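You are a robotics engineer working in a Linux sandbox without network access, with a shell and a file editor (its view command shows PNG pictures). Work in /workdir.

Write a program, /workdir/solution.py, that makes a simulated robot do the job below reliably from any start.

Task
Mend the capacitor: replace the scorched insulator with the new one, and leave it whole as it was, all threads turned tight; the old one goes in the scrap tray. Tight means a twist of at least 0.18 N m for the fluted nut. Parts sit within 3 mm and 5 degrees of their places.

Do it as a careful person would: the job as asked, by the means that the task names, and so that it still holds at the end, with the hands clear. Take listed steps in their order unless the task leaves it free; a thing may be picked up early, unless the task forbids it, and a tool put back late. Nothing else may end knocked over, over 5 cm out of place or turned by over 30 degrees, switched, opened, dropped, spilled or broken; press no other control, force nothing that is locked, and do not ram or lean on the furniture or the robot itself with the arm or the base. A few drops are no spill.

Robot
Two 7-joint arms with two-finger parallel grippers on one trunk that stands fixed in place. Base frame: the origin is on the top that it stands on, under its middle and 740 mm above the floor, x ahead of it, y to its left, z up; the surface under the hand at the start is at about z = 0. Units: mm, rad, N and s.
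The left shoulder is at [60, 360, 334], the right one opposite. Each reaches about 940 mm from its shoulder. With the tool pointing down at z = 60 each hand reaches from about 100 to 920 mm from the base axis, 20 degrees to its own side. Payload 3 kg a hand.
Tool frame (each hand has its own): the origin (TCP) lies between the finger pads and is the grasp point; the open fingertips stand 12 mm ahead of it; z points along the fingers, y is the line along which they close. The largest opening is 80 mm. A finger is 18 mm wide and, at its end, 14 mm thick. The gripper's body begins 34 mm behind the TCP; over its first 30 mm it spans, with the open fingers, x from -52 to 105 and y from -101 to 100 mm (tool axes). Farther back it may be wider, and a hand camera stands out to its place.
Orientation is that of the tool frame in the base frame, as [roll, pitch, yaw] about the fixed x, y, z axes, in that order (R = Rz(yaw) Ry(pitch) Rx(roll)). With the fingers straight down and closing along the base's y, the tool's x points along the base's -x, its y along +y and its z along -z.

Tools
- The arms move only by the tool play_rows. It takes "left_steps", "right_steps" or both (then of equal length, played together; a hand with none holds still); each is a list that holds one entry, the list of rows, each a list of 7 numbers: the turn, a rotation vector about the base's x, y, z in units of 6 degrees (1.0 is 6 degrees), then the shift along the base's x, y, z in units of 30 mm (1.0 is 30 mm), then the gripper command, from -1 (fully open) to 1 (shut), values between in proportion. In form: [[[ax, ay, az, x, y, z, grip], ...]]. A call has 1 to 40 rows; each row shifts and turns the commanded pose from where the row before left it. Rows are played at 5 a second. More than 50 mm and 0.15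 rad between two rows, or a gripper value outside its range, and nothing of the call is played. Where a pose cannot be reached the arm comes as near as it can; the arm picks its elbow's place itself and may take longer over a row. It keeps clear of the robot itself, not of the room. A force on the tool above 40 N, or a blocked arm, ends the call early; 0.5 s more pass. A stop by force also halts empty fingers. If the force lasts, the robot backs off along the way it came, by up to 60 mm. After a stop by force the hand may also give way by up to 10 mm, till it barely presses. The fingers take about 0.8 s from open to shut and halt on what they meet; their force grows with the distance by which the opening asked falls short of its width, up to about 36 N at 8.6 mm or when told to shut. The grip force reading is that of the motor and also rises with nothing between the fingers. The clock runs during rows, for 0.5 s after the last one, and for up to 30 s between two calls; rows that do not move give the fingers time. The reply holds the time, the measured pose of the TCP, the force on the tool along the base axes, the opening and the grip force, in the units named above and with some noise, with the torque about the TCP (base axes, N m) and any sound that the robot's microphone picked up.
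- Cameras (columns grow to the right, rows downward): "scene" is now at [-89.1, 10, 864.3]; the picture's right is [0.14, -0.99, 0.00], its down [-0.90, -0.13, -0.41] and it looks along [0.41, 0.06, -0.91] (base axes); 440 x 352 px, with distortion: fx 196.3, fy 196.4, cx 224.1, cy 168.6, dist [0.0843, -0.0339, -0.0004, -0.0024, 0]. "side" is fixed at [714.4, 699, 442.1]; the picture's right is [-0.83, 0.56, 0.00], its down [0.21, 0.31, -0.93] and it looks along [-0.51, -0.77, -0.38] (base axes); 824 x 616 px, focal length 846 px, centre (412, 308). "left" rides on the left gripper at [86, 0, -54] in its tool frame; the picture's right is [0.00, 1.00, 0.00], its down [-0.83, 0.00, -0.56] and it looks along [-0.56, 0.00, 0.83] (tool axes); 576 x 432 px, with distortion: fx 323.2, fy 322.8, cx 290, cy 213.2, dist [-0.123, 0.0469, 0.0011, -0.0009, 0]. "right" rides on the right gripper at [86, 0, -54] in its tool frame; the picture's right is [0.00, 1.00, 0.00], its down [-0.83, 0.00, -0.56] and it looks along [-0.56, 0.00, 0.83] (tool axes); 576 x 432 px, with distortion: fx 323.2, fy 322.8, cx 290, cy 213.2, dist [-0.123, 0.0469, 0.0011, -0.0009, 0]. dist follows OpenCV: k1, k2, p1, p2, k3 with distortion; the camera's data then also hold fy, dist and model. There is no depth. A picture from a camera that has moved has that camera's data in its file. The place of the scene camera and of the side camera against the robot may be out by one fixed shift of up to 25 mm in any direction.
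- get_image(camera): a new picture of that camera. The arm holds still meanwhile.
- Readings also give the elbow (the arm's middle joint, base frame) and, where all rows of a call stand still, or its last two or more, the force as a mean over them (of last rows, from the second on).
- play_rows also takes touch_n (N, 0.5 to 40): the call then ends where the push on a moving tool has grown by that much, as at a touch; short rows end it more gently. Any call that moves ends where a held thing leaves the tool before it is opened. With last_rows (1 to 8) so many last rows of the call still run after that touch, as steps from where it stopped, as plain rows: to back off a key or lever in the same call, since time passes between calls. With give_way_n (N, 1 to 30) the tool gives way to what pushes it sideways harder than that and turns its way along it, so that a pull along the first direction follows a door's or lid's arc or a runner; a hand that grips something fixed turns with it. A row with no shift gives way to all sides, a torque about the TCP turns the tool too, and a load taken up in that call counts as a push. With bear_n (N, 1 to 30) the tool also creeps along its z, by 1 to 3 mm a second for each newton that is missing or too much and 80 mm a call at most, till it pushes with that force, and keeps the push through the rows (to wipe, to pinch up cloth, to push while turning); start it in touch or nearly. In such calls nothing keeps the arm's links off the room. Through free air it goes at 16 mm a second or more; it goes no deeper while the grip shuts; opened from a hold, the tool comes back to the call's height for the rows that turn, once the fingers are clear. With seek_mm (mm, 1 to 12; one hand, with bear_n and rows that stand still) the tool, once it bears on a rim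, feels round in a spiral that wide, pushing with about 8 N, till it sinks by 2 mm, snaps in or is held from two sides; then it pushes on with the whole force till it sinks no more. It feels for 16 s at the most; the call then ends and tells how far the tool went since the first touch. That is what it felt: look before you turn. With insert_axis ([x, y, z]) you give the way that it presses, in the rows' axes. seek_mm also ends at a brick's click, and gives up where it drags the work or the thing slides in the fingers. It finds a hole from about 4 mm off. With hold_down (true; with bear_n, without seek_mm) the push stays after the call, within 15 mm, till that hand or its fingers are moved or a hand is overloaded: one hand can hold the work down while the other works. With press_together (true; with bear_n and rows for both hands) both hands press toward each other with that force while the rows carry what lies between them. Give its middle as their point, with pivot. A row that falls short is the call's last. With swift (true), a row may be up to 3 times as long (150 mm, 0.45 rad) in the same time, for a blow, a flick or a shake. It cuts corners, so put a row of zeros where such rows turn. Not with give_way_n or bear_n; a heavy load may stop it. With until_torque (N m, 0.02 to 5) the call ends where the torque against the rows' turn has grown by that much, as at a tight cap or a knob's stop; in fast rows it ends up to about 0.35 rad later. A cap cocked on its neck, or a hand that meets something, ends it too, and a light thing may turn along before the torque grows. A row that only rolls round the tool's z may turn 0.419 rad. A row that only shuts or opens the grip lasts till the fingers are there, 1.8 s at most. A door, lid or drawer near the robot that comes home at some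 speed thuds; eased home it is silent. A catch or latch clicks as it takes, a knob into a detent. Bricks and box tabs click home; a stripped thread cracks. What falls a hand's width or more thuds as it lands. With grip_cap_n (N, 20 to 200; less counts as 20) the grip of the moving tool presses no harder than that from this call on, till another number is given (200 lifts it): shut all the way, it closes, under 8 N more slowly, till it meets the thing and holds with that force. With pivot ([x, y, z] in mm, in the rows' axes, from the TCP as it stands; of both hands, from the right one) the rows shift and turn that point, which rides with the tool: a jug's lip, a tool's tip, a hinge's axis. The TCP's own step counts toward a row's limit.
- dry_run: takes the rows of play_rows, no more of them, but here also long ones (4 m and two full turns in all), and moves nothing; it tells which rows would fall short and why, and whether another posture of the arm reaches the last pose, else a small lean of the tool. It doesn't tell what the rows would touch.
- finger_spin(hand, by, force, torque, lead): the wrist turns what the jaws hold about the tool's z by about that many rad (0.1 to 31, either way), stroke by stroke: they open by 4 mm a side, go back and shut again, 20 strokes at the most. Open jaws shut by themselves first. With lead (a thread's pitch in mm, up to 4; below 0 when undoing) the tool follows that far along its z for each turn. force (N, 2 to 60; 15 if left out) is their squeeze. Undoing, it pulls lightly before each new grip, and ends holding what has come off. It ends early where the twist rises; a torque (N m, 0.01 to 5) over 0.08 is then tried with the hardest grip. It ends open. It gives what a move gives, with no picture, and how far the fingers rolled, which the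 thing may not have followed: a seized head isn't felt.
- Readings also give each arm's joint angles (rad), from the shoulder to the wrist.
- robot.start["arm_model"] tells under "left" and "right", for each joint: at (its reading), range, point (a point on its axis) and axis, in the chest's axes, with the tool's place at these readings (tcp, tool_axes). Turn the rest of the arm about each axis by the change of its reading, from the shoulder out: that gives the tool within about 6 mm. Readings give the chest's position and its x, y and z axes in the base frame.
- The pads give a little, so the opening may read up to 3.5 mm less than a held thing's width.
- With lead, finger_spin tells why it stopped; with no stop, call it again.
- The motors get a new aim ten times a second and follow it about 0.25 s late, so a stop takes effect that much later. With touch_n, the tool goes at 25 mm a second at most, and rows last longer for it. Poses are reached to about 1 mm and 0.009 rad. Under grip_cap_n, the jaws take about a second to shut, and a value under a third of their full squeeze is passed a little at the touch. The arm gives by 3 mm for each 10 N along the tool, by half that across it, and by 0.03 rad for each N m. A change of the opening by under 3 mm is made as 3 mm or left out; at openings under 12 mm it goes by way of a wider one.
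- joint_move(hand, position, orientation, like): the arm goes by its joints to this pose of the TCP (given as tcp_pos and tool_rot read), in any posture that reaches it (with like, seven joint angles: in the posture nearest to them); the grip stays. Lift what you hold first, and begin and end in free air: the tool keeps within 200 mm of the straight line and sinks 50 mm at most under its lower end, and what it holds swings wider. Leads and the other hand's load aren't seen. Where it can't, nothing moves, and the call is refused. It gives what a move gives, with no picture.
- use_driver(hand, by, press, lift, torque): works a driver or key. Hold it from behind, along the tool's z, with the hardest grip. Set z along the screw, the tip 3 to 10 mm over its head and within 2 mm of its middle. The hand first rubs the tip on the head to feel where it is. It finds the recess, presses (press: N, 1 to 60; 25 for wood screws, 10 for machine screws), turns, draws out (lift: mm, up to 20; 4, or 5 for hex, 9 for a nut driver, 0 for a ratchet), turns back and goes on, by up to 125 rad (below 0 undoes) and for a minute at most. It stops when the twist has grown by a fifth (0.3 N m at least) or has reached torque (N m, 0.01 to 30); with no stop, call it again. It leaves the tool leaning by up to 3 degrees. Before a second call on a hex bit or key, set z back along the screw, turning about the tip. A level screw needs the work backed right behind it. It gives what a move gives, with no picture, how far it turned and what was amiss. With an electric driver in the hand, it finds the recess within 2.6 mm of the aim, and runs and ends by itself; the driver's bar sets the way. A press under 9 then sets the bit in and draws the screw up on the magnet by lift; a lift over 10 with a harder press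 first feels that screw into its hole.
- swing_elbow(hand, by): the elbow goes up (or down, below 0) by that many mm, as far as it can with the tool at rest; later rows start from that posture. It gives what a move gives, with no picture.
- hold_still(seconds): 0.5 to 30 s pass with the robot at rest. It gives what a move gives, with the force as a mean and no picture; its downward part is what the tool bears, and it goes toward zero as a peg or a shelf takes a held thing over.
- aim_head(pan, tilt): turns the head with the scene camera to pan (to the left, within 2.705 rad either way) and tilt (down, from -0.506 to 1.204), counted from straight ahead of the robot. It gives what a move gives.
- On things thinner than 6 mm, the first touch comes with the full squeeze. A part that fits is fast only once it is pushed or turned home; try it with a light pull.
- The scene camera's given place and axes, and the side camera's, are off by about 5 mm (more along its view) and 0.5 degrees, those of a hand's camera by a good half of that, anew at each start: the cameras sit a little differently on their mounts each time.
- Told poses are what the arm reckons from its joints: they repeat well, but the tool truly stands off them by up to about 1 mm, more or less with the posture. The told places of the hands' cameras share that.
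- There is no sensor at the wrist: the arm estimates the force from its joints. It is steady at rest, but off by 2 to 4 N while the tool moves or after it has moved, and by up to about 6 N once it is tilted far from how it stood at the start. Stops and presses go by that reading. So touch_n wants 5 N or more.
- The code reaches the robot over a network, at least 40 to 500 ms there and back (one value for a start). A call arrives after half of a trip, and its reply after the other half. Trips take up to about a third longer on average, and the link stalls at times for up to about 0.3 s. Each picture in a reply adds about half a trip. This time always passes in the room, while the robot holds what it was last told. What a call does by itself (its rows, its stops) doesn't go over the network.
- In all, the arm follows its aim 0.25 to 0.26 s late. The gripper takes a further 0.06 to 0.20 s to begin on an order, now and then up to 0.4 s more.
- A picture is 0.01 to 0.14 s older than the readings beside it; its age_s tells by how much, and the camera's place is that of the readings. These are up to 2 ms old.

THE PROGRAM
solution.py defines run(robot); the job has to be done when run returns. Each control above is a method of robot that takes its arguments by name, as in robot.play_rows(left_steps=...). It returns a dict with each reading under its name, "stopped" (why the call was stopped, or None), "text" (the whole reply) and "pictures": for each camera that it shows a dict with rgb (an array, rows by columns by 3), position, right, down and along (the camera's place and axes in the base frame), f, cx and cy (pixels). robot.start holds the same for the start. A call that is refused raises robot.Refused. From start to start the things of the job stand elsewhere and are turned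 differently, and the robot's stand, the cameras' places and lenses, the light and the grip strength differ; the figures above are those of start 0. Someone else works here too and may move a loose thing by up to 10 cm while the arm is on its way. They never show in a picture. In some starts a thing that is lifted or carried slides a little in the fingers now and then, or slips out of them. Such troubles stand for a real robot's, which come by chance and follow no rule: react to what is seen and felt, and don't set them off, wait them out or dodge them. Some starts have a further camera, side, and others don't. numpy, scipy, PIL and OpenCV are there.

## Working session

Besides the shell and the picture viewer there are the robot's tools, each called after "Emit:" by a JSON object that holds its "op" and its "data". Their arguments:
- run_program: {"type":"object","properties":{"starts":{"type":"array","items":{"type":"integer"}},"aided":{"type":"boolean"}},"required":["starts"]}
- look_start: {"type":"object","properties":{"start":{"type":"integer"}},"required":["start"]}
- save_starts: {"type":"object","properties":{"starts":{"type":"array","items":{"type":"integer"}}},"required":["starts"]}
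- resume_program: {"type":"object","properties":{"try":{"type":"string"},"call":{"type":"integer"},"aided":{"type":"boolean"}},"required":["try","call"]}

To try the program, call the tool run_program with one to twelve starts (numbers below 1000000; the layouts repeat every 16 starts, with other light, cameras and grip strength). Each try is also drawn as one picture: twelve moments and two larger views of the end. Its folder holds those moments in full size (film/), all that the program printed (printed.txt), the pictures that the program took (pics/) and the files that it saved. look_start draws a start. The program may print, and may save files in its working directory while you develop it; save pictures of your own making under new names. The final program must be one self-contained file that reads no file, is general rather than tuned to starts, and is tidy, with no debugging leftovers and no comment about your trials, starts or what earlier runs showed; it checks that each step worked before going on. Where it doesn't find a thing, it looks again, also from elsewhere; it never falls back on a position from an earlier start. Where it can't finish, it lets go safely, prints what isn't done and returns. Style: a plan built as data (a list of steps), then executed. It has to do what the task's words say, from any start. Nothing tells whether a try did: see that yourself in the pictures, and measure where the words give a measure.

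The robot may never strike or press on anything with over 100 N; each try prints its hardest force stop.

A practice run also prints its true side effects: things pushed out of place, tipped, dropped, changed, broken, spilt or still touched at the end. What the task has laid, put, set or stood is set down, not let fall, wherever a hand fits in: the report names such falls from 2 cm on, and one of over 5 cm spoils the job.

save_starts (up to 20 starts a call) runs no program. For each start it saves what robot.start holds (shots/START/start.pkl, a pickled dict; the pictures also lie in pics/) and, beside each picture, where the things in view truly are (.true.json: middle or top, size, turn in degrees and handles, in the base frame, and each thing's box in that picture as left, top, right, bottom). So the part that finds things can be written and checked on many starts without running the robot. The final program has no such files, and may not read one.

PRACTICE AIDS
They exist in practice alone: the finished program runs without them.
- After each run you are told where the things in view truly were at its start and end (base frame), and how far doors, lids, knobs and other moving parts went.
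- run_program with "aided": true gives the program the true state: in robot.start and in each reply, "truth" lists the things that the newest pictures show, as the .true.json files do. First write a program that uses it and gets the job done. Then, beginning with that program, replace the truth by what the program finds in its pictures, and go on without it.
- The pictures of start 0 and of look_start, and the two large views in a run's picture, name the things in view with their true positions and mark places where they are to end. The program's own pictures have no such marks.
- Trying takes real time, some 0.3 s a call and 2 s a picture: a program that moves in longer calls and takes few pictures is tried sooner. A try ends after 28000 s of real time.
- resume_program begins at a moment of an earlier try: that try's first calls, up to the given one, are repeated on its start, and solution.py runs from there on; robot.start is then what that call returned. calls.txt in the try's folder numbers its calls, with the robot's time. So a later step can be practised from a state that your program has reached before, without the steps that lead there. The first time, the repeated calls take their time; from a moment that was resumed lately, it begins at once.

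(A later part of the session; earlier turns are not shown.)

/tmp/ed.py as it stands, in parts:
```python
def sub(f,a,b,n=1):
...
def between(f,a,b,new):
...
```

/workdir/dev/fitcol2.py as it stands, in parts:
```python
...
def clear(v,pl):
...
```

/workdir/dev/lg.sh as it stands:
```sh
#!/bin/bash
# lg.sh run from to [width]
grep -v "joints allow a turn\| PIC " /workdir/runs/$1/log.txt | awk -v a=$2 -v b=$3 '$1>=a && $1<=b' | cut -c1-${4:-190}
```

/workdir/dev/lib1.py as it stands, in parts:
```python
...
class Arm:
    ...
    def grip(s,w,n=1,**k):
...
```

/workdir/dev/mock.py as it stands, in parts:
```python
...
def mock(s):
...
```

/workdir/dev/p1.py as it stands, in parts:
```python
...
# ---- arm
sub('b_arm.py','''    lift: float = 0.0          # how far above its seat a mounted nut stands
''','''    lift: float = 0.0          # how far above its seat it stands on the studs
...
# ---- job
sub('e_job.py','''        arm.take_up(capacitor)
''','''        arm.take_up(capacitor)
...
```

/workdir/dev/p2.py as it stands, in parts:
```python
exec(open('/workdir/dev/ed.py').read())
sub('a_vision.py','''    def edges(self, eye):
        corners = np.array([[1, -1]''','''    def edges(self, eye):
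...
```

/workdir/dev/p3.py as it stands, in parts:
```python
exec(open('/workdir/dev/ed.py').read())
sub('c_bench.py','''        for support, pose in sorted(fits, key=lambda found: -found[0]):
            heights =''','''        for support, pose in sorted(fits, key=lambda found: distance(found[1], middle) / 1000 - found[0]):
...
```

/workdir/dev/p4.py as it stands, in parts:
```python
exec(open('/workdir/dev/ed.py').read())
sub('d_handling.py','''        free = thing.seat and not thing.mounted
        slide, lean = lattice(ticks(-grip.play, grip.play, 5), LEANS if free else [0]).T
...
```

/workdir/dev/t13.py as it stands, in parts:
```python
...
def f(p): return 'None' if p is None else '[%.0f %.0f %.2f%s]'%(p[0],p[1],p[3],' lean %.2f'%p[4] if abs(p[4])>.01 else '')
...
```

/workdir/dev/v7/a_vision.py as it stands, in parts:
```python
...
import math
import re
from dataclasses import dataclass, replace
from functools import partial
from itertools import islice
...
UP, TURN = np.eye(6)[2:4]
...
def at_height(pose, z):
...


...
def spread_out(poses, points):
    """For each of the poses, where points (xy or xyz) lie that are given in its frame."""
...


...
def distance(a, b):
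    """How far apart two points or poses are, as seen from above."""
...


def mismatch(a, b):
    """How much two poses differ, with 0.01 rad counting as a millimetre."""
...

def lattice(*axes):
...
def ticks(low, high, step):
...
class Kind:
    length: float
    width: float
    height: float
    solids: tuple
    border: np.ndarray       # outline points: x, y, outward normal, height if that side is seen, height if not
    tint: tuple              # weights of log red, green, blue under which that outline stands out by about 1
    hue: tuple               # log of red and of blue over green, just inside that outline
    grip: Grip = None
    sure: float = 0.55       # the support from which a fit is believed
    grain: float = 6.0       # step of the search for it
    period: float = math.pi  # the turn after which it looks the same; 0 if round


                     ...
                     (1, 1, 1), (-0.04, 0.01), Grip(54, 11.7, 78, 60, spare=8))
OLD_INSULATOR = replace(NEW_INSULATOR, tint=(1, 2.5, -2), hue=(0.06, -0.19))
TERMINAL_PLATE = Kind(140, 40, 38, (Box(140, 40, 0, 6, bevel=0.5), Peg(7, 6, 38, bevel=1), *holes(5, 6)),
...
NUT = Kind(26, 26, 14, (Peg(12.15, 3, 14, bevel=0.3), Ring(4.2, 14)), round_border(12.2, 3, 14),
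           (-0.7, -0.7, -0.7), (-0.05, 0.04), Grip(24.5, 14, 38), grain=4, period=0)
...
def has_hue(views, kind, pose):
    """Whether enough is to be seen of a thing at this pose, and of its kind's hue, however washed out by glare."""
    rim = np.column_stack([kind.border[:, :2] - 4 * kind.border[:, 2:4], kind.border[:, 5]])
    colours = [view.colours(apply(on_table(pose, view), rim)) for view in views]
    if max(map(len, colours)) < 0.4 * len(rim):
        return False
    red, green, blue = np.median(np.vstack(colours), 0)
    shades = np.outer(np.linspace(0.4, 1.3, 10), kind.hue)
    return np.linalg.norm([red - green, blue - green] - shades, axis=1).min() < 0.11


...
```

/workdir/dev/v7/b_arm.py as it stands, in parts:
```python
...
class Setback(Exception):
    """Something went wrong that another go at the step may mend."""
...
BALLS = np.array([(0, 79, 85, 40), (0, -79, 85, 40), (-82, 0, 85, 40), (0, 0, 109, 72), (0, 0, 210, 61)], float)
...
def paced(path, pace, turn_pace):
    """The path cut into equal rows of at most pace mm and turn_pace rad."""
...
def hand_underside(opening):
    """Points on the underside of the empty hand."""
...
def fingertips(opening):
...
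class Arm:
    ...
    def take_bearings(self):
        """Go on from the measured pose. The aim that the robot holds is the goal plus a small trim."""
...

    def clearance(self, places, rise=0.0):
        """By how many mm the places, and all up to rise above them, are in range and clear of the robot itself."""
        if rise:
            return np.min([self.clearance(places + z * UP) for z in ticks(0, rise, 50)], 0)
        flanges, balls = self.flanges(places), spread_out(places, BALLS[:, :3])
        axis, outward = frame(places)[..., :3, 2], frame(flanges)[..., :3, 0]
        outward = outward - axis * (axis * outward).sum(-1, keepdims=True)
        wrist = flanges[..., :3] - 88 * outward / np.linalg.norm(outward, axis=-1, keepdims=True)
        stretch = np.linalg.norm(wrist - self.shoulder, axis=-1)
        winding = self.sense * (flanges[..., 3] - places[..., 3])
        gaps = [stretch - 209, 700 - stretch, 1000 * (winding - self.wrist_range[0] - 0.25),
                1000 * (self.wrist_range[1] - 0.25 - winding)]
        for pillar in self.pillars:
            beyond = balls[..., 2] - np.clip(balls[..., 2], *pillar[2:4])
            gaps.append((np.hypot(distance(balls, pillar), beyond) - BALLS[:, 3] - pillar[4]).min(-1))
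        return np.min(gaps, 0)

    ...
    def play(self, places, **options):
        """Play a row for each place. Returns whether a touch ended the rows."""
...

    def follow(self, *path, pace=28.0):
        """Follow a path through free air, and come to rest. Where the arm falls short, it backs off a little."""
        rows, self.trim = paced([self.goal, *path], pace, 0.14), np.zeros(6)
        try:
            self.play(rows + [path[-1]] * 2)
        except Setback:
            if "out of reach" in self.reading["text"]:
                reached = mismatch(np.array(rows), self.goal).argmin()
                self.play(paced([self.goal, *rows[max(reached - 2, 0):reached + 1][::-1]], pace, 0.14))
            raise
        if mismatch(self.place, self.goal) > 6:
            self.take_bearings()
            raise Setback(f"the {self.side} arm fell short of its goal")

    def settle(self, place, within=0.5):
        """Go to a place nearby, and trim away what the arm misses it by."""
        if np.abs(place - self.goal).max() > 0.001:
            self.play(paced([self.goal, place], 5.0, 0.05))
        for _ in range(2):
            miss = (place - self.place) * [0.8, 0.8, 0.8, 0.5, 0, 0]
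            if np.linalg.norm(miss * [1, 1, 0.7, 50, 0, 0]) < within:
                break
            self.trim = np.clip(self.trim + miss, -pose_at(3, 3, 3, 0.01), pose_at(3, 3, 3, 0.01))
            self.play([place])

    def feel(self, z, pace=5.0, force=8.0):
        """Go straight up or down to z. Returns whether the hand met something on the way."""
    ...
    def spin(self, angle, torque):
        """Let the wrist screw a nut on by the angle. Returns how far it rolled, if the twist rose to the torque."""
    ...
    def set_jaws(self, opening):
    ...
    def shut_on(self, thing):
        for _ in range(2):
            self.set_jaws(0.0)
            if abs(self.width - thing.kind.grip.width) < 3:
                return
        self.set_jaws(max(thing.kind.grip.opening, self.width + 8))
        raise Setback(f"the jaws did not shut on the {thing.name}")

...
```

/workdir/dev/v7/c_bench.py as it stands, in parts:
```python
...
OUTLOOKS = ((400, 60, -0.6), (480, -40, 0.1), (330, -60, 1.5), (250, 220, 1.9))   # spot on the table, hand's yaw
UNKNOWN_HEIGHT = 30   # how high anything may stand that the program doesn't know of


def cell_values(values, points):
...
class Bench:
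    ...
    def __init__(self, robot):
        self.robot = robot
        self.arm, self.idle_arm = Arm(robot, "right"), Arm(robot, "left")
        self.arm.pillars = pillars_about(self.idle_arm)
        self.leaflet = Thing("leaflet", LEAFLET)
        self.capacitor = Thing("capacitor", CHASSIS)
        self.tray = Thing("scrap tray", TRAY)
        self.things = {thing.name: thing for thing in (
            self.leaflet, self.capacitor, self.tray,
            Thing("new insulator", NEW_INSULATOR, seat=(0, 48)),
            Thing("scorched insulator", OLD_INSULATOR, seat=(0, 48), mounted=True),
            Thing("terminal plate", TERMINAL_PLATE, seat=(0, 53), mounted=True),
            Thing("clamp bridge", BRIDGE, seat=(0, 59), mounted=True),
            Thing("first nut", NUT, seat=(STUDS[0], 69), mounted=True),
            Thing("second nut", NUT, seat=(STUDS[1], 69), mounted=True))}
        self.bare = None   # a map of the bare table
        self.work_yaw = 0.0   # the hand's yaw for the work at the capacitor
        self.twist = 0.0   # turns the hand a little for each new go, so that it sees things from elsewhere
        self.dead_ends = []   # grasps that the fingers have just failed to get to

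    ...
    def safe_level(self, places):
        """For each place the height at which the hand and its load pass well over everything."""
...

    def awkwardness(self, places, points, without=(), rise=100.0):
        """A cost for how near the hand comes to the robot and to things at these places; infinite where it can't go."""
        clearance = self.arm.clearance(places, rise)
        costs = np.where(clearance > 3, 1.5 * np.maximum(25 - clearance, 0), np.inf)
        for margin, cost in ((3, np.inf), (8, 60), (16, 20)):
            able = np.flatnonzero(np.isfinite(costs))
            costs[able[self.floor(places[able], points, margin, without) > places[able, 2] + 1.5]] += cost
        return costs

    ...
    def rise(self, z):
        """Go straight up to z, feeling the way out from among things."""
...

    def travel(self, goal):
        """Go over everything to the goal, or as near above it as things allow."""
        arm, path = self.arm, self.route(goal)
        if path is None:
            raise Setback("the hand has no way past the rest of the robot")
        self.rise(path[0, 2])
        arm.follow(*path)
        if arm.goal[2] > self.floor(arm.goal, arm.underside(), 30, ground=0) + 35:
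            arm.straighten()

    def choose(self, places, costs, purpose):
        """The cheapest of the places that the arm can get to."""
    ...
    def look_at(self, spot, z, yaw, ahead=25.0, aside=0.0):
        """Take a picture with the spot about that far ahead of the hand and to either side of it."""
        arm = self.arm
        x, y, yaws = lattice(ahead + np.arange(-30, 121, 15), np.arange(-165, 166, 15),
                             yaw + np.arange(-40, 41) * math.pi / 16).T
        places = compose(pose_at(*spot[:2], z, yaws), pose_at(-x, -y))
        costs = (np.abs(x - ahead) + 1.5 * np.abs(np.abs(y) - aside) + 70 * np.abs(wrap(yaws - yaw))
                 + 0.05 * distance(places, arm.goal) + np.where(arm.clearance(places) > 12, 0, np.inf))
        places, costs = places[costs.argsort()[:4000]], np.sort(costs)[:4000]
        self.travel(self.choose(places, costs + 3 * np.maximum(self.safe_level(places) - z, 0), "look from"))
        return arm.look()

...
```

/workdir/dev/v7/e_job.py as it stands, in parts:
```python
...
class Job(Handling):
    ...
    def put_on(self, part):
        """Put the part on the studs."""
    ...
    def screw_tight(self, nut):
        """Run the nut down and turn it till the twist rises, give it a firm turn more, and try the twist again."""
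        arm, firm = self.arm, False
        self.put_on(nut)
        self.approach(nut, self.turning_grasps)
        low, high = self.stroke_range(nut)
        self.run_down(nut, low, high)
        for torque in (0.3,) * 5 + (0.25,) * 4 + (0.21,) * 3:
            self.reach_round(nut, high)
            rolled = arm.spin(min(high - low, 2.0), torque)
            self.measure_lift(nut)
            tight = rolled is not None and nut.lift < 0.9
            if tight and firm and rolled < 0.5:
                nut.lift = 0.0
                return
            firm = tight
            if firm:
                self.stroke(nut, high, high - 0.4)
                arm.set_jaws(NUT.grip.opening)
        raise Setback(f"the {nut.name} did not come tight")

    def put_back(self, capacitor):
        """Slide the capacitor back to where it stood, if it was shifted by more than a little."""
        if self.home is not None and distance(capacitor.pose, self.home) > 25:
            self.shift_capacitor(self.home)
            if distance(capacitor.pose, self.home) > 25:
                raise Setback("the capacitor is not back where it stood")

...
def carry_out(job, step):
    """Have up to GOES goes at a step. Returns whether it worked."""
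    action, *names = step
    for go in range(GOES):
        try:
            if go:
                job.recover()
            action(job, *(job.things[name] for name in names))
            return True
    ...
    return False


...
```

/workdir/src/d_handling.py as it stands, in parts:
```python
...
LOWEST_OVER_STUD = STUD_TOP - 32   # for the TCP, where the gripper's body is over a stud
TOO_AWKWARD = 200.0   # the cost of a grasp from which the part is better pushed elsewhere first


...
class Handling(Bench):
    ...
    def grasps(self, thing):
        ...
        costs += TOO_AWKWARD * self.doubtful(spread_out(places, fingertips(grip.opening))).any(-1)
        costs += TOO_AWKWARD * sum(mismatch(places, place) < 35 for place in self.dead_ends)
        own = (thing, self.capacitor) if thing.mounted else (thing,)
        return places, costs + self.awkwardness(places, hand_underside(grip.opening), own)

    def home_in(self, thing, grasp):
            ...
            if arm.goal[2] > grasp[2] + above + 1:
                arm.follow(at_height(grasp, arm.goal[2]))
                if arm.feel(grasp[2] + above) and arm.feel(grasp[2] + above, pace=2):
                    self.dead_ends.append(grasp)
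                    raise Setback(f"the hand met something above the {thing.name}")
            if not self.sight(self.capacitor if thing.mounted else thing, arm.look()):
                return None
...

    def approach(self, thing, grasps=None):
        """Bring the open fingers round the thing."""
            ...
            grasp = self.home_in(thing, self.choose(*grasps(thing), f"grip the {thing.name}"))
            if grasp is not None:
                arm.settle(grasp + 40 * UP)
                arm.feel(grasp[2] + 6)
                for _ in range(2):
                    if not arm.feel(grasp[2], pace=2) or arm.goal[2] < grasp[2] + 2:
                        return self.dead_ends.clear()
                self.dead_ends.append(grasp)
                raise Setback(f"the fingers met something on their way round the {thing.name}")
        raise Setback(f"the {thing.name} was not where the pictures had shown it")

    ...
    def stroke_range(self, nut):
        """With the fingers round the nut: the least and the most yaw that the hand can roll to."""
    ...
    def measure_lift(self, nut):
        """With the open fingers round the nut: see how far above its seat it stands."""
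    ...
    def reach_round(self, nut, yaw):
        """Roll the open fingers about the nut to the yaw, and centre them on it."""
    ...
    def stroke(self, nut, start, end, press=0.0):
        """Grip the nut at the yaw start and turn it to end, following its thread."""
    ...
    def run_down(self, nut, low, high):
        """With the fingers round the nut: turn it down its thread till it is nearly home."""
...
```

```bash
cd /workdir; bash dev/lg.sh 033_start56 648 1000 240 | grep "check_hold\|SETBACK\|seek\|touch_down\|measure_lift\|FINGER\|stroke(\|=====" | sed "s/'hand': 'right', //; s/'force': 30, //; s/, 'lead': 1.25//; s/  */ /g" | cut -c1-200 | head -75
```

```text
 648 1221.3 check_hold(view) -> True 0.61[-3.1 0.3 -12.3 -0.000 -0.004 0.000] 0.49[-0.1 0.5 -15.9 -0.000] hold [-3.1 0.3 -12.3 -0.000 -0.004 0.000] TRUE d=[-0.9 -6.5] dz=5 dyaw=0 tilt=180
 658 1263.4 check_hold(view) -> True 0.65[-6.1 0.5 -10.3 -0.000 -0.005 0.000] 0.51[-3.1 0.6 -12.1 -0.000 -0.009 0.000] hold [-6.1 0.5 -10.3 -0.000 -0.005 0.000] TRUE d=[-0.8 -9.6] dz=6 dyaw=0 tilt=179
 664 1284.3 seek() -> None at [301.9 38.3 102.8 1.571 -0.000 -0.002]
 664 1284.3 SETBACK the second nut did not find the studs
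 667 1287.2 check_hold(view) -> True 0.63[-3.1 0.1 -11.5 -0.000 -0.002 0.000] 0.47[-9.1 1.5 -12.6 -0.000 -0.003 0.000] hold [-3.1 0.1 -11.5 -0.000 -0.002 0.000] TRUE d=[-0.3 -6.6] dz=5 dyaw=0 tilt=163
 676 1296.6 check_hold(view) -> True 0.62[-6.1 0.7 -14.4 -0.000] 0.57[-3.1 -0.2 -11.5 -0.000] hold [-6.1 0.7 -14.4 -0.000] TRUE d=[-0.6 -9.7] dz=2 dyaw=0 tilt=163
 680 1315.9 seek() -> None at [302.1 38.2 102.6 1.573 -0.000 -0.002]
 680 1315.9 SETBACK the second nut did not find the studs
 683 1318.9 check_hold(view) -> True 0.64[-3.1 0.2 -11.6 -0.000 0.001 0.000] 0.56[-6.1 0.7 -14.5 -0.000 -0.001 0.000] hold [-3.1 0.2 -11.6 -0.000 0.001 0.000] TRUE d=[-0.3 -6.5] dz=5 dyaw=0 tilt=164
 692 1328.5 check_hold(view) -> True 0.61[-3.1 0.3 -16.4 -0.000 -0.003 0.000] 0.61[-3.1 -0.1 -11.7 -0.000 0.002 0.000] hold [-3.1 0.3 -16.4 -0.000 -0.003 0.000] TRUE d=[-0.3 -6.5] dz=1 dyaw=0 tilt=164
 697 1346.3 seek() -> None at [301.9 37.5 101.9 1.564 -0.011 0.001]
 698 1347.9 touch_down(94.09) -> 7.71 
 698 1347.9 SETBACK the second nut stuck 8 mm above its seat
 701 1351.2 check_hold(view) -> True 0.59[-0.1 0.1 -19.0 -0.000 -0.001 0.000] 0.59[-3.1 0.2 -12.2 -0.000 0.001 0.000] hold [-0.1 0.1 -19.0 -0.000 -0.001 0.000] TRUE d=[-0.5 -3.3] dz=-2 dyaw=0 tilt=166
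 711 1362.4 check_hold(view) -> True 0.57[-3.1 0.1 -12.4 -0.000 0.002 0.000] 0.55[2.9 -0.5 -21.0 -0.000 -0.002 0.000] hold [-3.1 0.1 -12.4 -0.000 0.002 0.000] TRUE d=[ 0.3 -6.7] dz=4 dyaw=0 tilt=166
 715 1375.3 seek() -> None at [301.8 37.7 101.7 1.575 -0.012 -0.004]
 715 1375.3 SETBACK the second nut did not find the studs
 718 1378.3 check_hold(view) -> True 0.63[-3.1 0.1 -12.2 -0.000 0.005 0.000] 0.62[-6.1 0.7 -15.2 -0.000 0.006 0.000] hold [-3.1 0.1 -12.2 -0.000 0.005 0.000] TRUE d=[-0.3 -6.3] dz=4 dyaw=0 tilt=166
 727 1387.8 check_hold(view) -> True 0.61[-3.1 0.4 -17.1 -0.000 0.007 0.000] 0.61[-3.1 0.0 -12.4 -0.000 0.008 0.000] hold [-3.1 0.4 -17.1 -0.000 0.007 0.000] TRUE d=[-0.8 -6.8] dz=-1 dyaw=0 tilt=166
 731 1401.2 seek() -> None at [301.8 37.5 101.7 1.575 -0.012 0.000]
 732 1402.8 touch_down(94.74) -> 6.96 
 732 1402.8 SETBACK the second nut stuck 7 mm above its seat
 735 1406.1 check_hold(view) -> True 0.67[-3.1 0.9 -17.0 -0.000 0.009 0.000] 0.65[-0.1 1.1 -17.6 -0.000 0.006 0.000] hold [-3.1 0.9 -17.0 -0.000 0.009 0.000] TRUE d=[-1.3 -6.6] dz=-0 dyaw=0 tilt=167
 744 1415.9 check_hold(view) -> True 0.66[-0.1 1.5 -17.6 -0.000 0.007 0.000] 0.58[-0.1 0.2 -14.5 -0.000 0.009 0.000] hold [-0.1 1.5 -17.6 -0.000 0.007 0.000] TRUE d=[-2. -3.7] dz=-1 dyaw=0 tilt=167
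 748 1429.3 seek() -> None at [301.9 37.5 101.2 1.569 -0.005 0.004]
 749 1430.9 touch_down(95.18) -> 5.92 
 749 1430.9 SETBACK the second nut stuck 6 mm above its seat
 752 1434.2 check_hold(view) -> True 0.63[-0.1 1.5 -19.4 -0.000 0.006 0.000] 0.62[-3.1 1.3 -17.1 -0.000 0.006 0.000] hold [-0.1 1.5 -19.4 -0.000 0.006 0.000] TRUE d=[-1.9 -3.5] dz=-2 dyaw=0 tilt=168
 762 1445.3 check_hold(view) -> True 0.62[2.9 1.4 -19.2 -0.000 0.006 0.000] 0.62[-3.1 1.5 -15.7 -0.000 0.005 0.000] hold [2.9 1.4 -19.2 -0.000 0.006 0.000] TRUE d=[-1.8 -0.8] dz=-2 dyaw=0 tilt=168
 766 1455.9 seek() -> None at [302.0 37.3 100.6 1.568 -0.021 -0.002]
 767 1457.5 touch_down(96.89) -> 3.61 
 768 1458.9 ===== screw tight second nut real 399 cpu 58
 783 1477.4 measure_lift(second nut) -> None 0.92[281.9 86.0 0.2 -1.179] 0.74[301.0 39.8 69.0 -1.179] lift 0.00 TRUE d=[-1. -0.2] dz=0 dyaw=0 tilt=180
 786 1492.0 FINGER_SPIN {'by': 2.0, 'torque': 0.3} ['fingers rolled: 2.007', 'strokes: 2'] [299.8, 39.5, 82.5] 38.7 [0.642, 0.283, 0.346, 2.505, -0.255, 0.379, -0.768]
 787 1492.0 measure_lift(second nut) -> None 0.87[282.1 86.2 0.4 -1.179] 0.62[301.2 40.0 76.7 -1.179] lift 7.27 TRUE d=[ 0.2 -0. ] dz=8 dyaw=0 tilt=180
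 790 1505.2 FINGER_SPIN {'by': 2.0, 'torque': 0.3} ['fingers rolled: 2.007', 'strokes: 2'] [301.5, 39.5, 90.2] 38.2 [0.504, 0.279, 0.473, 2.498, -0.316, 0.41, -0.731]
 791 1505.2 measure_lift(second nut) -> None 0.85[282.1 86.2 0.5 -1.180] 0.65[301.1 40.0 69.0 -1.180] lift 0.00 TRUE d=[0.1 0. ] dz=0 dyaw=0 tilt=180
 794 1518.2 FINGER_SPIN {'by': 2.0, 'torque': 0.3} ['fingers rolled: 2.007', 'strokes: 2'] [301.0, 40.3, 83.5] 38.2 [0.463, 0.309, 0.508, 2.491, -0.37, 0.403, -0.686]
 795 1518.2 measure_lift(second nut) -> None 0.88[282.1 86.2 0.5 -1.179] 0.62[301.2 40.0 69.0 -1.179] lift 0.00 TRUE d=[ 0.2 -0. ] dz=0 dyaw=0 tilt=180
 798 1531.3 FINGER_SPIN {'by': 2.0, 'torque': 0.3} ['fingers rolled: 2.007', 'strokes: 2'] [301.6, 39.5, 83.4] 38.2 [0.414, 0.318, 0.548, 2.492, -0.414, 0.401, -0.66]
 799 1531.3 measure_lift(second nut) -> None 0.90[281.9 86.2 0.5 -1.179] 0.72[301.0 39.9 68.9 -1.179] lift 0.00 TRUE d=[-1. -0.1] dz=1 dyaw=0 tilt=180
 802 1544.5 FINGER_SPIN {'by': 2.0, 'torque': 0.3} ['fingers rolled: 2.007', 'strokes: 2'] [301.2, 40.1, 83.5] 38.5 [0.412, 0.319, 0.552, 2.487, -0.424, 0.412, -0.649]
 803 1544.5 measure_lift(second nut) -> None 0.87[282.1 86.3 0.5 -1.180] 0.67[301.1 40.1 69.1 -1.180] lift 0.00 TRUE d=[0.1 0.1] dz=0 dyaw=0 tilt=180
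 806 1557.6 FINGER_SPIN {'by': 2.0, 'torque': 0.25} ['fingers rolled: 2.007', 'strokes: 2'] [302.3, 39.0, 83.3] 38.7 [0.398, 0.321, 0.56, 2.487, -0.421, 0.415, -0.66]
 807 1557.6 measure_lift(second nut) -> None 0.85[281.9 86.2 0.3 -1.180] 0.63[301.0 40.0 76.5 -1.180] lift 7.24 TRUE d=[-1. 1.] dz=7 dyaw=0 tilt=180
 811 1571.8 FINGER_SPIN {'by': 2.0, 'torque': 0.25} ['fingers rolled: 2.007', 'strokes: 2'] [301.5, 39.5, 90.1] 38.2 [0.375, 0.304, 0.592, 2.492, -0.407, 0.428, -0.663]
 812 1571.8 measure_lift(second nut) -> None 0.89[282.1 86.1 0.4 -1.179] 0.60[301.2 39.9 76.6 -1.179] lift 7.27 TRUE d=[-0.8 -0.1] dz=8 dyaw=0 tilt=180
 815 1584.5 FINGER_SPIN {'by': 2.0, 'torque': 0.25} ['fingers rolled: 2.007', 'strokes: 2'] [301.4, 39.8, 90.0] 38.0 [0.379, 0.302, 0.588, 2.491, -0.414, 0.428, -0.654]
 816 1584.5 measure_lift(second nut) -> None 0.88[282.1 86.2 0.2 -1.180] 0.58[301.1 39.9 68.8 -1.180] lift 0.00 TRUE d=[ 0.1 -1.1] dz=0 dyaw=0 tilt=180
 819 1597.8 FINGER_SPIN {'by': 2.0, 'torque': 0.25} ['fingers rolled: 2.007', 'strokes: 2'] [301.6, 39.8, 83.4] 38.2 [0.393, 0.323, 0.569, 2.484, -0.431, 0.421, -0.648]
 820 1597.8 measure_lift(second nut) -> None 0.88[282.0 86.2 0.4 -1.181] 0.62[301.0 40.0 76.7 -1.181] lift 7.29 TRUE d=[-1. -0.] dz=8 dyaw=0 tilt=180
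 823 1611.0 FINGER_SPIN {'by': 2.0, 'torque': 0.21} ['fingers rolled: 2.007', 'strokes: 2'] [301.0, 39.9, 89.8] 38.0 [0.368, 0.305, 0.597, 2.494, -0.417, 0.422, -0.656]
 824 1611.0 measure_lift(second nut) -> None 0.85[282.2 86.1 0.2 -1.180] 0.64[301.2 39.8 68.9 -1.180] lift 0.00 TRUE d=[ 0.2 -0.2] dz=0 dyaw=0 tilt=180
 828 1625.8 FINGER_SPIN {'by': 2.0, 'torque': 0.21} ['fingers rolled: 2.007', 'strokes: 2'] [302.1, 39.2, 83.3] 38.7 [0.386, 0.325, 0.574, 2.484, -0.433, 0.424, -0.642]
 829 1625.8 measure_lift(second nut) -> None 0.91[282.1 86.1 0.3 -1.179] 0.66[301.2 39.9 68.3 -1.179] lift 0.00 TRUE d=[-0.8 -0.1] dz=0 dyaw=0 tilt=180
 832 1639.1 FINGER_SPIN {'by': 2.0, 'torque': 0.21} ['fingers rolled: 2.007', 'strokes: 2'] [300.9, 40.1, 83.7] 38.7 [0.379, 0.325, 0.581, 2.489, -0.433, 0.41, -0.644]
 833 1639.1 measure_lift(second nut) -> None 0.86[282.1 86.2 0.4 -1.180] 0.68[301.2 39.9 68.9 -1.180] lift 0.00 TRUE d=[ 0.2 -0.1] dz=0 dyaw=0 tilt=180
 849 1661.4 measure_lift(second nut) -> None 0.87[281.9 86.1 0.1 -1.179] 0.61[301.0 39.9 68.4 -1.179] lift 0.00 TRUE d=[-0.1 -0.1] dz=0 dyaw=0 tilt=180
 852 1675.6 FINGER_SPIN {'by': 2.0, 'torque': 0.3} ['fingers rolled: 2.007', 'strokes: 2'] [301.3, 39.7, 82.6] 38.5 [0.574, 0.293, 0.405, 2.498, -0.297, 0.387, -0.74]
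 853 1675.6 measure_lift(second nut) -> None 0.89[281.9 86.0 0.6 -1.180] 0.75[301.0 39.8 69.1 -1.180] lift 0.00 TRUE d=[ 0. -0.2] dz=1 dyaw=0 tilt=180
 856 1688.7 FINGER_SPIN {'by': 2.0, 'torque': 0.3} ['fingers rolled: 2.007', 'strokes: 2'] [301.8, 39.7, 82.7] 38.2 [0.483, 0.307, 0.483, 2.492, -0.363, 0.394, -0.695]
 857 1688.7 measure_lift(second nut) -> None 0.89[281.8 85.8 0.4 -1.181] 0.71[300.8 39.6 69.0 -1.181] lift 0.00 TRUE d=[-1.2 -0.4] dz=0 dyaw=0 tilt=180
 861 1703.3 FINGER_SPIN {'by': 2.0, 'torque': 0.3} ['fingers rolled: 2.007', 'strokes: 2'] [301.0, 40.0, 83.7] 38.2 [0.428, 0.314, 0.538, 2.491, -0.403, 0.405, -0.663]
 862 1703.3 measure_lift(second nut) -> None 0.90[282.0 85.8 0.4 -1.180] 0.67[301.0 39.6 68.5 -1.180] lift 0.00 TRUE d=[-1. -0.4] dz=0 dyaw=0 tilt=180
 865 1716.8 FINGER_SPIN {'by': 2.0, 'torque': 0.3} ['fingers rolled: 2.007', 'strokes: 2'] [301.7, 39.5, 83.3] 38.5 [0.419, 0.316, 0.543, 2.491, -0.408, 0.405, -0.667]
 866 1716.8 measure_lift(second nut) -> None 0.89[282.0 86.4 0.4 -1.181] 0.61[301.0 40.2 76.6 -1.181] lift 7.18 TRUE d=[-1.1 0.2] dz=8 dyaw=0 tilt=180
 869 1729.8 FINGER_SPIN {'by': 2.0, 'torque': 0.3} ['fingers rolled: 2.007', 'strokes: 2'] [300.9, 40.3, 90.2] 38.2 [0.372, 0.304, 0.595, 2.492, -0.41, 0.424, -0.66]
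 870 1729.8 measure_lift(second nut) -> None 0.91[282.0 86.4 0.3 -1.181] 0.70[301.0 40.1 68.9 -1.181] lift 0.00 TRUE d=[0. 0.1] dz=0 dyaw=0 tilt=180
 873 1743.2 FINGER_SPIN {'by': 2.0, 'torque': 0.25} ['fingers rolled: 2.007', 'strokes: 2'] [301.2, 39.6, 83.5] 38.7 [0.393, 0.323, 0.569, 2.487, -0.433, 0.417, -0.646]
 874 1743.2 measure_lift(second nut) -> None 0.89[281.8 86.2 0.4 -1.180] 0.66[300.9 40.0 76.4 -1.180] lift 7.03 TRUE d=[-1.1 1. ] dz=7 dyaw=0 tilt=180
 877 1756.5 FINGER_SPIN {'by': 2.0, 'torque': 0.25} ['fingers rolled: 2.007', 'strokes: 2'] [301.7, 40.3, 90.0] 38.0 [0.367, 0.307, 0.599, 2.487, -0.415, 0.431, -0.649]
 878 1756.5 measure_lift(second nut) -> None 0.83[282.1 86.2 0.5 -1.181] 0.69[301.1 39.9 69.1 -1.181] lift 0.00 TRUE d=[-0.9 -1.1] dz=1 dyaw=0 tilt=180
 881 1769.8 FINGER_SPIN {'by': 2.0, 'torque': 0.25} ['fingers rolled: 2.007', 'strokes: 2'] [301.3, 39.6, 83.4] 38.2 [0.382, 0.325, 0.578, 2.487, -0.438, 0.417, -0.646]
 882 1769.8 measure_lift(second nut) -> None 0.87[282.1 86.3 0.5 -1.181] 0.68[301.1 40.0 76.5 -1.181] lift 7.00 TRUE d=[0.1 0. ] dz=8 dyaw=0 tilt=180
 885 1783.1 FINGER_SPIN {'by': 2.0, 'torque': 0.25} ['fingers rolled: 2.007', 'strokes: 2'] [300.5, 40.3, 90.0] 38.0 [0.367, 0.305, 0.599, 2.494, -0.426, 0.419, -0.648]
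```

```bash
cd /workdir; cp -r src dev/v8; python3 - <<'EOF'
exec(open('dev/ed.py').read())
# load in the clearance
sub('b_arm.py','''        flanges, balls = self.flanges(places), spread_out(places, BALLS[:, :3])
''','''        balls = self.balls()
        flanges, centres = self.flanges(places), spread_out(places, balls[:, :3])
''')
sub('b_arm.py','''            beyond = balls[..., 2] - np.clip(balls[..., 2], *pillar[2:4])
            gaps.append((np.hypot(distance(balls, pillar), beyond) - BALLS[:, 3] - pillar[4]).min(-1))
''','''            beyond = centres[..., 2] - np.clip(centres[..., 2], *pillar[2:4])
            gaps.append((np.hypot(distance(centres, pillar), beyond) - balls[:, 3] - pillar[4]).min(-1))
''')
sub('b_arm.py','''    def clearance(self, places, rise=0.0):
''','''    def balls(self):
        """Balls that hold the hand and the long edges of its load."""
        if not self.load:
            return BALLS
        length, width = self.load.kind.length, self.load.kind.width
        edges = spread_out(self.hold, lattice(ticks(-length / 2, length / 2, 44), (-width / 2, width / 2), [0]))
        return np.vstack([BALLS, np.insert(edges, 3, 6.0, axis=1)])

    def clearance(self, places, rise=0.0):
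''')
# backing off
between('b_arm.py','''    def follow(self, *path, pace=28.0):''','''    def settle(self''','''    def follow(self, *path, pace=28.0):
        """Follow a path through free air, and come to rest. Where the arm falls short, it backs off a little."""
        def back_off():
            reached = mismatch(np.array(way), self.place).argmin()
            self.play(paced([self.goal, *way[max(reached - 2, 0):reached + 1][::-1]], pace, 0.14))

        way, self.trim = [self.goal, *paced([self.goal, *path], pace, 0.14)], np.zeros(6)
        try:
            self.play(way[1:] + [path[-1]] * 2)
        except Setback:
            if "out of reach" in self.reading["text"]:
                back_off()
            raise
        if mismatch(self.place, self.goal) > 6:
            back_off()
            self.play([self.goal] * 2)
            self.take_bearings()
            raise Setback(f"the {self.side} arm fell short of its goal")

''')
sub('b_arm.py','''            if abs(self.width - thing.kind.grip.width) < 3:
''','''            if -3 < self.width - thing.kind.grip.width < 1.6:
''')
# dead ends
sub('c_bench.py','''        self.dead_ends = []   # grasps that the fingers have just failed to get to''','''        self.dead_ends = []   # places that the hand has failed to get to in this step''')
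sub('c_bench.py','''        clearance = self.arm.clearance(places, rise)
        costs = np.where(clearance > 3, 1.5 * np.maximum(25 - clearance, 0), np.inf)
''','''        clearance = self.arm.clearance(places, rise)
        costs = np.where(clearance > 3, 1.5 * np.maximum(25 - clearance, 0), np.inf) + self.tried_in_vain(places)
''')
sub('c_bench.py','''    def awkwardness(self, places''','''    def tried_in_vain(self, places):
        """A cost for each place that is like one that the hand has failed to get to."""
        return TOO_AWKWARD * sum(mismatch(places * (1 - UP), place * (1 - UP)) < 35 for place in self.dead_ends)

    def awkwardness(self, places''')
sub('c_bench.py','''        self.rise(path[0, 2])
        arm.follow(*path)
''','''        self.rise(path[0, 2])
        with self.trying(goal):
            arm.follow(*path)
''')
sub('c_bench.py','''    def travel(self, goal):''','''    @contextmanager
    def trying(self, place):
        """Note the place as a dead end, if the way there ends in a setback other than a slip."""
        load = self.arm.load
        try:
            yield
        except Setback:
            if self.arm.load is load:
                self.dead_ends.append(place)
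            raise

    def travel(self, goal):''')
sub('c_bench.py','''        self.travel(self.choose(places, costs + 3 * np.maximum(self.safe_level(places) - z, 0), "look from"))
''','''        costs += 3 * np.maximum(self.safe_level(places) - z, 0) + self.tried_in_vain(places)
        self.travel(self.choose(places, costs, "look from"))
''')
sub('c_bench.py','''UNKNOWN_HEIGHT = 30   # how high anything may stand that the program doesn't know of
''','''UNKNOWN_HEIGHT = 30   # how high anything may stand that the program doesn't know of
TOO_AWKWARD = 200.0   # the cost from which a place is a last resort
''')
sub('d_handling.py','''TOO_AWKWARD = 200.0   # the cost of a grasp from which the part is better pushed elsewhere first
''','')
sub('d_handling.py','''        costs += TOO_AWKWARD * sum(mismatch(places, place) < 35 for place in self.dead_ends)
''','')
sub('d_handling.py','''        return places, costs + self.awkwardness(places, hand_underside(grip.opening), own)
''','''        points = np.vstack([hand_underside(grip.opening), fingertips(grip.width - 10)])
        return places, costs + self.awkwardness(places, points, own)
''')
sub('d_handling.py','''                arm.follow(at_height(grasp, arm.goal[2]))
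                if arm.feel(grasp[2] + above) and arm.feel(grasp[2] + above, pace=2):
                    self.dead_ends.append(grasp)
                    raise Setback(f"the hand met something above the {thing.name}")
''','''                with self.trying(grasp):
                    arm.follow(at_height(grasp, arm.goal[2]))
                    if arm.feel(grasp[2] + above) and arm.feel(grasp[2] + above, pace=2):
                        raise Setback(f"the hand met something above the {thing.name}")
''')
sub('d_handling.py','''            if grasp is not None:
                arm.settle(grasp + 40 * UP)
                arm.feel(grasp[2] + 6)
                for _ in range(2):
                    if not arm.feel(grasp[2], pace=2) or arm.goal[2] < grasp[2] + 2:
                        return self.dead_ends.clear()
                self.dead_ends.append(grasp)
                raise''','''            if grasp is None:
                continue
            with self.trying(grasp):
                arm.settle(grasp + 40 * UP)
                arm.feel(grasp[2] + 6)
                for _ in range(2):
                    if not arm.feel(grasp[2], pace=2) or arm.goal[2] < grasp[2] + 2:
                        return
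                raise''')
sub('a_vision.py','''import re
from dataclasses''','''import re
from contextlib import contextmanager
from dataclasses''')
sub('e_job.py','''    action, *names = step
''','''    action, *names = step
    job.dead_ends.clear()
''')
# hue
sub('a_vision.py','''    grip: Grip = None
''','''    grip: Grip = None
    palest: float = 0.4      # the share of that hue that glare leaves at the least
''')
sub('a_vision.py','''hue=(0.06, -0.19))''','''hue=(0.06, -0.19), palest=0.85)''')
sub('a_vision.py','''np.linspace(0.4, 1.3, 10)''','''np.linspace(kind.palest, 1.3, 10)''')
# tightness
between('e_job.py','''        arm, firm = self.arm, False''','''    def put_back(''','''        arm, rises = self.arm, [False]
        self.put_on(nut)
        self.approach(nut, self.turning_grasps)
        low, high = self.stroke_range(nut)
        self.run_down(nut, low, high)
        for torque in (0.3,) * 5 + (0.25,) * 4 + (0.21,) * 3:
            self.reach_round(nut, high)
            rolled = arm.spin(min(high - low, 2.0), torque)
            self.measure_lift(nut)
            rises.append(rolled is not None and nut.lift < 0.9)
            if rises[-1]:
                if rolled < 0.5 and (rises[-2] or sum(rises) > 2):
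                    nut.lift = 0.0
                    return
                self.stroke(nut, high, high - 0.4)
                arm.set_jaws(NUT.grip.opening)
        raise Setback(f"the {nut.name} did not come tight")

''')
EOF
grep -n "Kind(" src/a_vision.py | head -20; cat dev/mock.py | head -90
```

```text
523:CHASSIS = Kind(220, 110, STUD_TOP,
529:NEW_INSULATOR = Kind(176, 54, 5, (Box(176, 54, 0, 5), *holes(5, 5)), oblong_border(176, 54, 5, 5),
532:TERMINAL_PLATE = Kind(140, 40, 38, (Box(140, 40, 0, 6, bevel=0.5), Peg(7, 6, 38, bevel=1), *holes(5, 6)),
534:BRIDGE = Kind(132, 28, 10, (Box(132, 28, 0, 10, bevel=0.3), Ring(8, 10), *holes(5, 10)),
536:NUT = Kind(26, 26, 14, (Peg(12.15, 3, 14, bevel=0.3), Ring(4.2, 14)), round_border(12.2, 3, 14),
538:TRAY = Kind(240, 110, 35, (Tub(238, 108, 0, 35, bevel=1),), oblong_border(240, 110, 0, 35),
540:LEAFLET = Kind(420, 193, 265, (EASEL,), easel_border(EASEL), (1.6, 1, 0.4), (-0.02, -0.03),
"""Runs the whole plan on a kinematic mock robot with stubbed vision, to catch plain errors."""
exec(open('/workdir/dev/t13.py').read().split("def f(p)")[0])
import traceback
class Mock:
    class Refused(Exception): pass
    def __init__(s,start):
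        s.start=start; s.r={k:v for k,v in start.items() if k!='pictures'}; s.n=0; s.rows=0; s.minclear=1e9
        s.yaw={}
        for side in ('left','right'): s.yaw[side]=Arm(s,side).place[3]
    def dry_run(s,**k): s.n+=1; return dict(text='')
    def play_rows(s,**k):
        s.n+=1
        for side in ('left','right'):
            if side+'_steps' not in k: continue
            arm=s.job.arm if side=='right' else s.job.idle_arm
            rows=np.array(k[side+'_steps'][0]); assert 1<=len(rows)<=40 and np.isfinite(rows).all()
            s.rows+=len(rows)
            H=hand_frame(s.r,side)
            for r in rows:
                t=np.linalg.norm(r[:3])*math.radians(6); roll=np.abs(r[:2]).max()<0.02
                if np.linalg.norm(r[3:6])*30>50 or t>(0.419 if roll else 0.15): raise RuntimeError('row too long %s'%r)
                H[:3,:3]=Rotation.from_rotvec(r[:3]*6,degrees=True).as_matrix()@H[:3,:3]; H[:3,3]+=r[3:6]*30
                p=pose_from(H,s.yaw[side]); s.yaw[side]=p[3]
                if side=='right' and s.job.bare is not None: s.minclear=min(s.minclear,arm.clearance(p))
            s.r=dict(s.r); s.r[side+'_tcp_pos']=list(H[:3,3]); s.r[side+'_tool_rot']=list(pose_from(H@FLIP)[:2:-1])
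            s.r[side+'_joint angles']=[arm.sense*arm.azimuth(H[:3,3])]+[0]*5+[arm.sense*(arm.azimuth(H[:3,3])-s.yaw[side])]
            w=(1-rows[-1,6])*40
            if w<1 and side=='right':
                w=arm.load.kind.grip.width if arm.load else min((t for t in s.job.things.values() if t.kind.grip and t.kind.grip.opening-9<s.r['right_width']<t.kind.grip.opening+3 or t.kind is NUT),key=lambda t:np.linalg.norm(s.job.pose_of(t)[:3]+[0,0,t.kind.grip.height]-H[:3,3])).kind.grip.width
            s.r[side+'_width']=w
        return dict(s.r,stopped=None,text='')
    def finger_spin(s,**k): s.r=dict(s.r,right_width=32); return dict(s.r,stopped=None,text='fingers rolled: 0.2 rose to the torque')
    def get_image(s,camera): s.n+=1; return dict(pictures={camera:s.start['pictures'][camera]})
def mock(s):
    known=bench(s); m=Mock(known.robot.start); job=m.job=Job(m)
    def recognise(thing,views,reach=130):
        if thing.pose is None: thing.pose=known.things[thing.name].pose.copy()
        thing.lost=False; return True
    job.recognise=recognise; job.check_hold=lambda v: True; job.in_place=lambda p,v: True
    job.look_closely=lambda t: None
    job.measure_lift=lambda nut: None
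    def cal(j,t): job.arm.doubt=1.0; [job.look_at(t.pose,z,turn,ahead=35) for z,turn in ((260, 0.0), (180, 1.5), (150, 3.0), (180, -1.5), (140, 0.0))]
    def td(z): job.arm.feel(z); return 0.0
    job.arm.touch_down=td
    globals()['bare_table']=lambda *a: known.bare
    t0=time.time()
    try:
        for st in PLAN:
            if st[0] is Job.calibrate: cal(job,job.capacitor); continue
            if not carry_out(job,st): job.give_up(); return '%d FAILED %s'%(s,title(st))
    except Exception: return '%d %s'%(s,traceback.format_exc()[-700:])
    return '%d ok calls %d rows %d minclear %.0f cpu %.0f'%(s,m.n,m.rows,m.minclear,time.time()-t0)
if __name__=='__main__':
    from multiprocessing import Pool
    with Pool(2) as P:
        for o in P.imap(mock,[int(a) for a in sys.argv[1:]] or range(16)): print(o,flush=True)
```

```bash
cd /workdir; python3 - <<'EOF'
exec(open('dev/ed.py').read())
sub('b_arm.py','''            self.play([self.goal] * 2)
            self.take_bearings()
            raise''','''            self.play([self.goal] * 2)
            if mismatch(self.place, self.goal) > 6:
                self.take_bearings()
            raise''')
EOF
OMP_NUM_THREADS=1 timeout 570 python3 dev/mock.py 2>&1 | tail -30; python3 build.py dev
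```

```text
0 ok calls 530 rows 2241 minclear 21 cpu 16
1 ok calls 530 rows 2221 minclear 21 cpu 15
2 ok calls 529 rows 2189 minclear 4 cpu 16
3 ok calls 570 rows 2393 minclear 15 cpu 17
4 ok calls 529 rows 2252 minclear 16 cpu 16
5 ok calls 530 rows 2313 minclear 16 cpu 16
6 ok calls 569 rows 2378 minclear -17 cpu 21
7 ok calls 569 rows 2331 minclear 18 cpu 19
8 ok calls 555 rows 2342 minclear 16 cpu 17
9 ok calls 548 rows 2267 minclear 14 cpu 18
10 ok calls 567 rows 2327 minclear 3 cpu 20
11 ok calls 548 rows 2308 minclear 9 cpu 18
12 ok calls 568 rows 2357 minclear 10 cpu 19
13 ok calls 529 rows 2256 minclear 21 cpu 16
14 ok calls 548 rows 2292 minclear 14 cpu 19
15 ok calls 568 rows 2357 minclear -1 cpu 20
2159 lines
```

```bash
cd /workdir; python3 - <<'EOF'
s=open('dev/mock.py').read()
s=s.replace("s.minclear=min(s.minclear,arm.clearance(p))","""
                    c=arm.clearance(p); s.minclear=min(s.minclear,c)
                    if c<0: print('  clear %.0f'%c,np.round(p,1),arm.load and (arm.load.name,np.round(arm.hold,1)),[f.name for f in traceback.extract_stack()][-8:-2])""")
open('dev/mock.py','w').write(s)
EOF
OMP_NUM_THREADS=1 timeout 570 python3 dev/mock.py 6 15 2>&1 | cut -c1-230 | tail -40
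```

```text
6 ok calls 569 rows 2378 minclear -17 cpu 20
15 ok calls 568 rows 2357 minclear -1 cpu 19
  clear -1 [130.9 156.5  87.5   2.5  -0.    0. ] ('capacitor', array([ -0.,   0., -84.,   1.,   0.,  -0.])) ['run', 'worker', 'mock', 'carry_out', 'make_room', 'shift_capacitor']
  clear -1 [130.9 156.5  88.3   2.5  -0.    0. ] ('capacitor', array([ -0.,   0., -84.,   1.,   0.,  -0.])) ['worker', 'mock', 'carry_out', 'make_room', 'shift_capacitor', 'ease_off']
  clear -1 [130.9 156.5  88.3   2.5  -0.    0. ] ('capacitor', array([ -0.,   0., -84.,   1.,   0.,  -0.])) ['worker', 'mock', 'carry_out', 'make_room', 'shift_capacitor', 'ease_off']
  clear -1 [130.9 156.5  86.5   2.5   0.   -0. ] ('capacitor', array([ -0. ,   0. , -79.2,   1. ,  -0. ,   0. ])) ['run', 'worker', 'mock', 'carry_out', 'put_back', 'shift_capacitor']
  clear -17 [221.8 245.7  75.7   1.9  -0.   -0. ] ('capacitor', array([  0. ,   0. , -73.8,  -3.1,  -0. ,  -0. ])) ['run', 'worker', 'mock', 'carry_out', 'make_room', 'shift_capacitor']
  clear -15 [223.2 244.6  76.8   1.9  -0.   -0. ] ('capacitor', array([  0. ,   0. , -73.8,  -3.1,  -0. ,  -0. ])) ['run', 'worker', 'mock', 'carry_out', 'make_room', 'shift_capacitor']
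  clear -12 [225.5 242.9  76.8   1.9  -0.   -0. ] ('capacitor', array([  0. ,   0. , -73.8,  -3.1,  -0. ,  -0. ])) ['run', 'worker', 'mock', 'carry_out', 'make_room', 'shift_capacitor']
  clear -9 [227.9 241.1  76.8   1.9  -0.   -0. ] ('capacitor', array([  0. ,   0. , -73.8,  -3.1,  -0. ,  -0. ])) ['run', 'worker', 'mock', 'carry_out', 'make_room', 'shift_capacitor']
  clear -7 [230.2 239.4  76.8   1.9  -0.   -0. ] ('capacitor', array([  0. ,   0. , -73.8,  -3.1,  -0. ,  -0. ])) ['run', 'worker', 'mock', 'carry_out', 'make_room', 'shift_capacitor']
  clear -4 [232.5 237.6  76.8   1.9  -0.   -0. ] ('capacitor', array([  0. ,   0. , -73.8,  -3.1,  -0. ,  -0. ])) ['run', 'worker', 'mock', 'carry_out', 'make_room', 'shift_capacitor']
  clear -1 [234.9 235.9  76.8   1.9  -0.   -0. ] ('capacitor', array([  0. ,   0. , -73.8,  -3.1,  -0. ,  -0. ])) ['run', 'worker', 'mock', 'carry_out', 'make_room', 'shift_capacitor']
  clear -3 [233.4 237.   76.8   1.9   0.   -0. ] ('capacitor', array([ -0. ,  -0. , -69. ,  -3.1,   0. ,  -0. ])) ['run', 'worker', 'mock', 'carry_out', 'put_back', 'shift_capacitor']
  clear -5 [231.1 238.7  76.8   1.9   0.   -0. ] ('capacitor', array([ -0. ,  -0. , -69. ,  -3.1,   0. ,  -0. ])) ['run', 'worker', 'mock', 'carry_out', 'put_back', 'shift_capacitor']
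  clear -8 [228.7 240.5  76.8   1.9   0.   -0. ] ('capacitor', array([ -0. ,  -0. , -69. ,  -3.1,   0. ,  -0. ])) ['run', 'worker', 'mock', 'carry_out', 'put_back', 'shift_capacitor']
  clear -11 [226.4 242.2  76.8   1.9   0.   -0. ] ('capacitor', array([ -0. ,  -0. , -69. ,  -3.1,   0. ,  -0. ])) ['run', 'worker', 'mock', 'carry_out', 'put_back', 'shift_capacitor']
  clear -14 [224.1 243.9  76.8   1.9   0.   -0. ] ('capacitor', array([ -0. ,  -0. , -69. ,  -3.1,   0. ,  -0. ])) ['run', 'worker', 'mock', 'carry_out', 'put_back', 'shift_capacitor']
  clear -17 [221.8 245.7  76.8   1.9   0.   -0. ] ('capacitor', array([ -0. ,  -0. , -69. ,  -3.1,   0. ,  -0. ])) ['run', 'worker', 'mock', 'carry_out', 'put_back', 'shift_capacitor']
  clear -17 [221.8 245.7  77.6   1.9   0.   -0. ] ('capacitor', array([ -0. ,  -0. , -69. ,  -3.1,   0. ,  -0. ])) ['worker', 'mock', 'carry_out', 'put_back', 'shift_capacitor', 'ease_off']
  clear -17 [221.8 245.7  77.6   1.9   0.   -0. ] ('capacitor', array([ -0. ,  -0. , -69. ,  -3.1,   0. ,  -0. ])) ['worker', 'mock', 'carry_out', 'put_back', 'shift_capacitor', 'ease_off']
```

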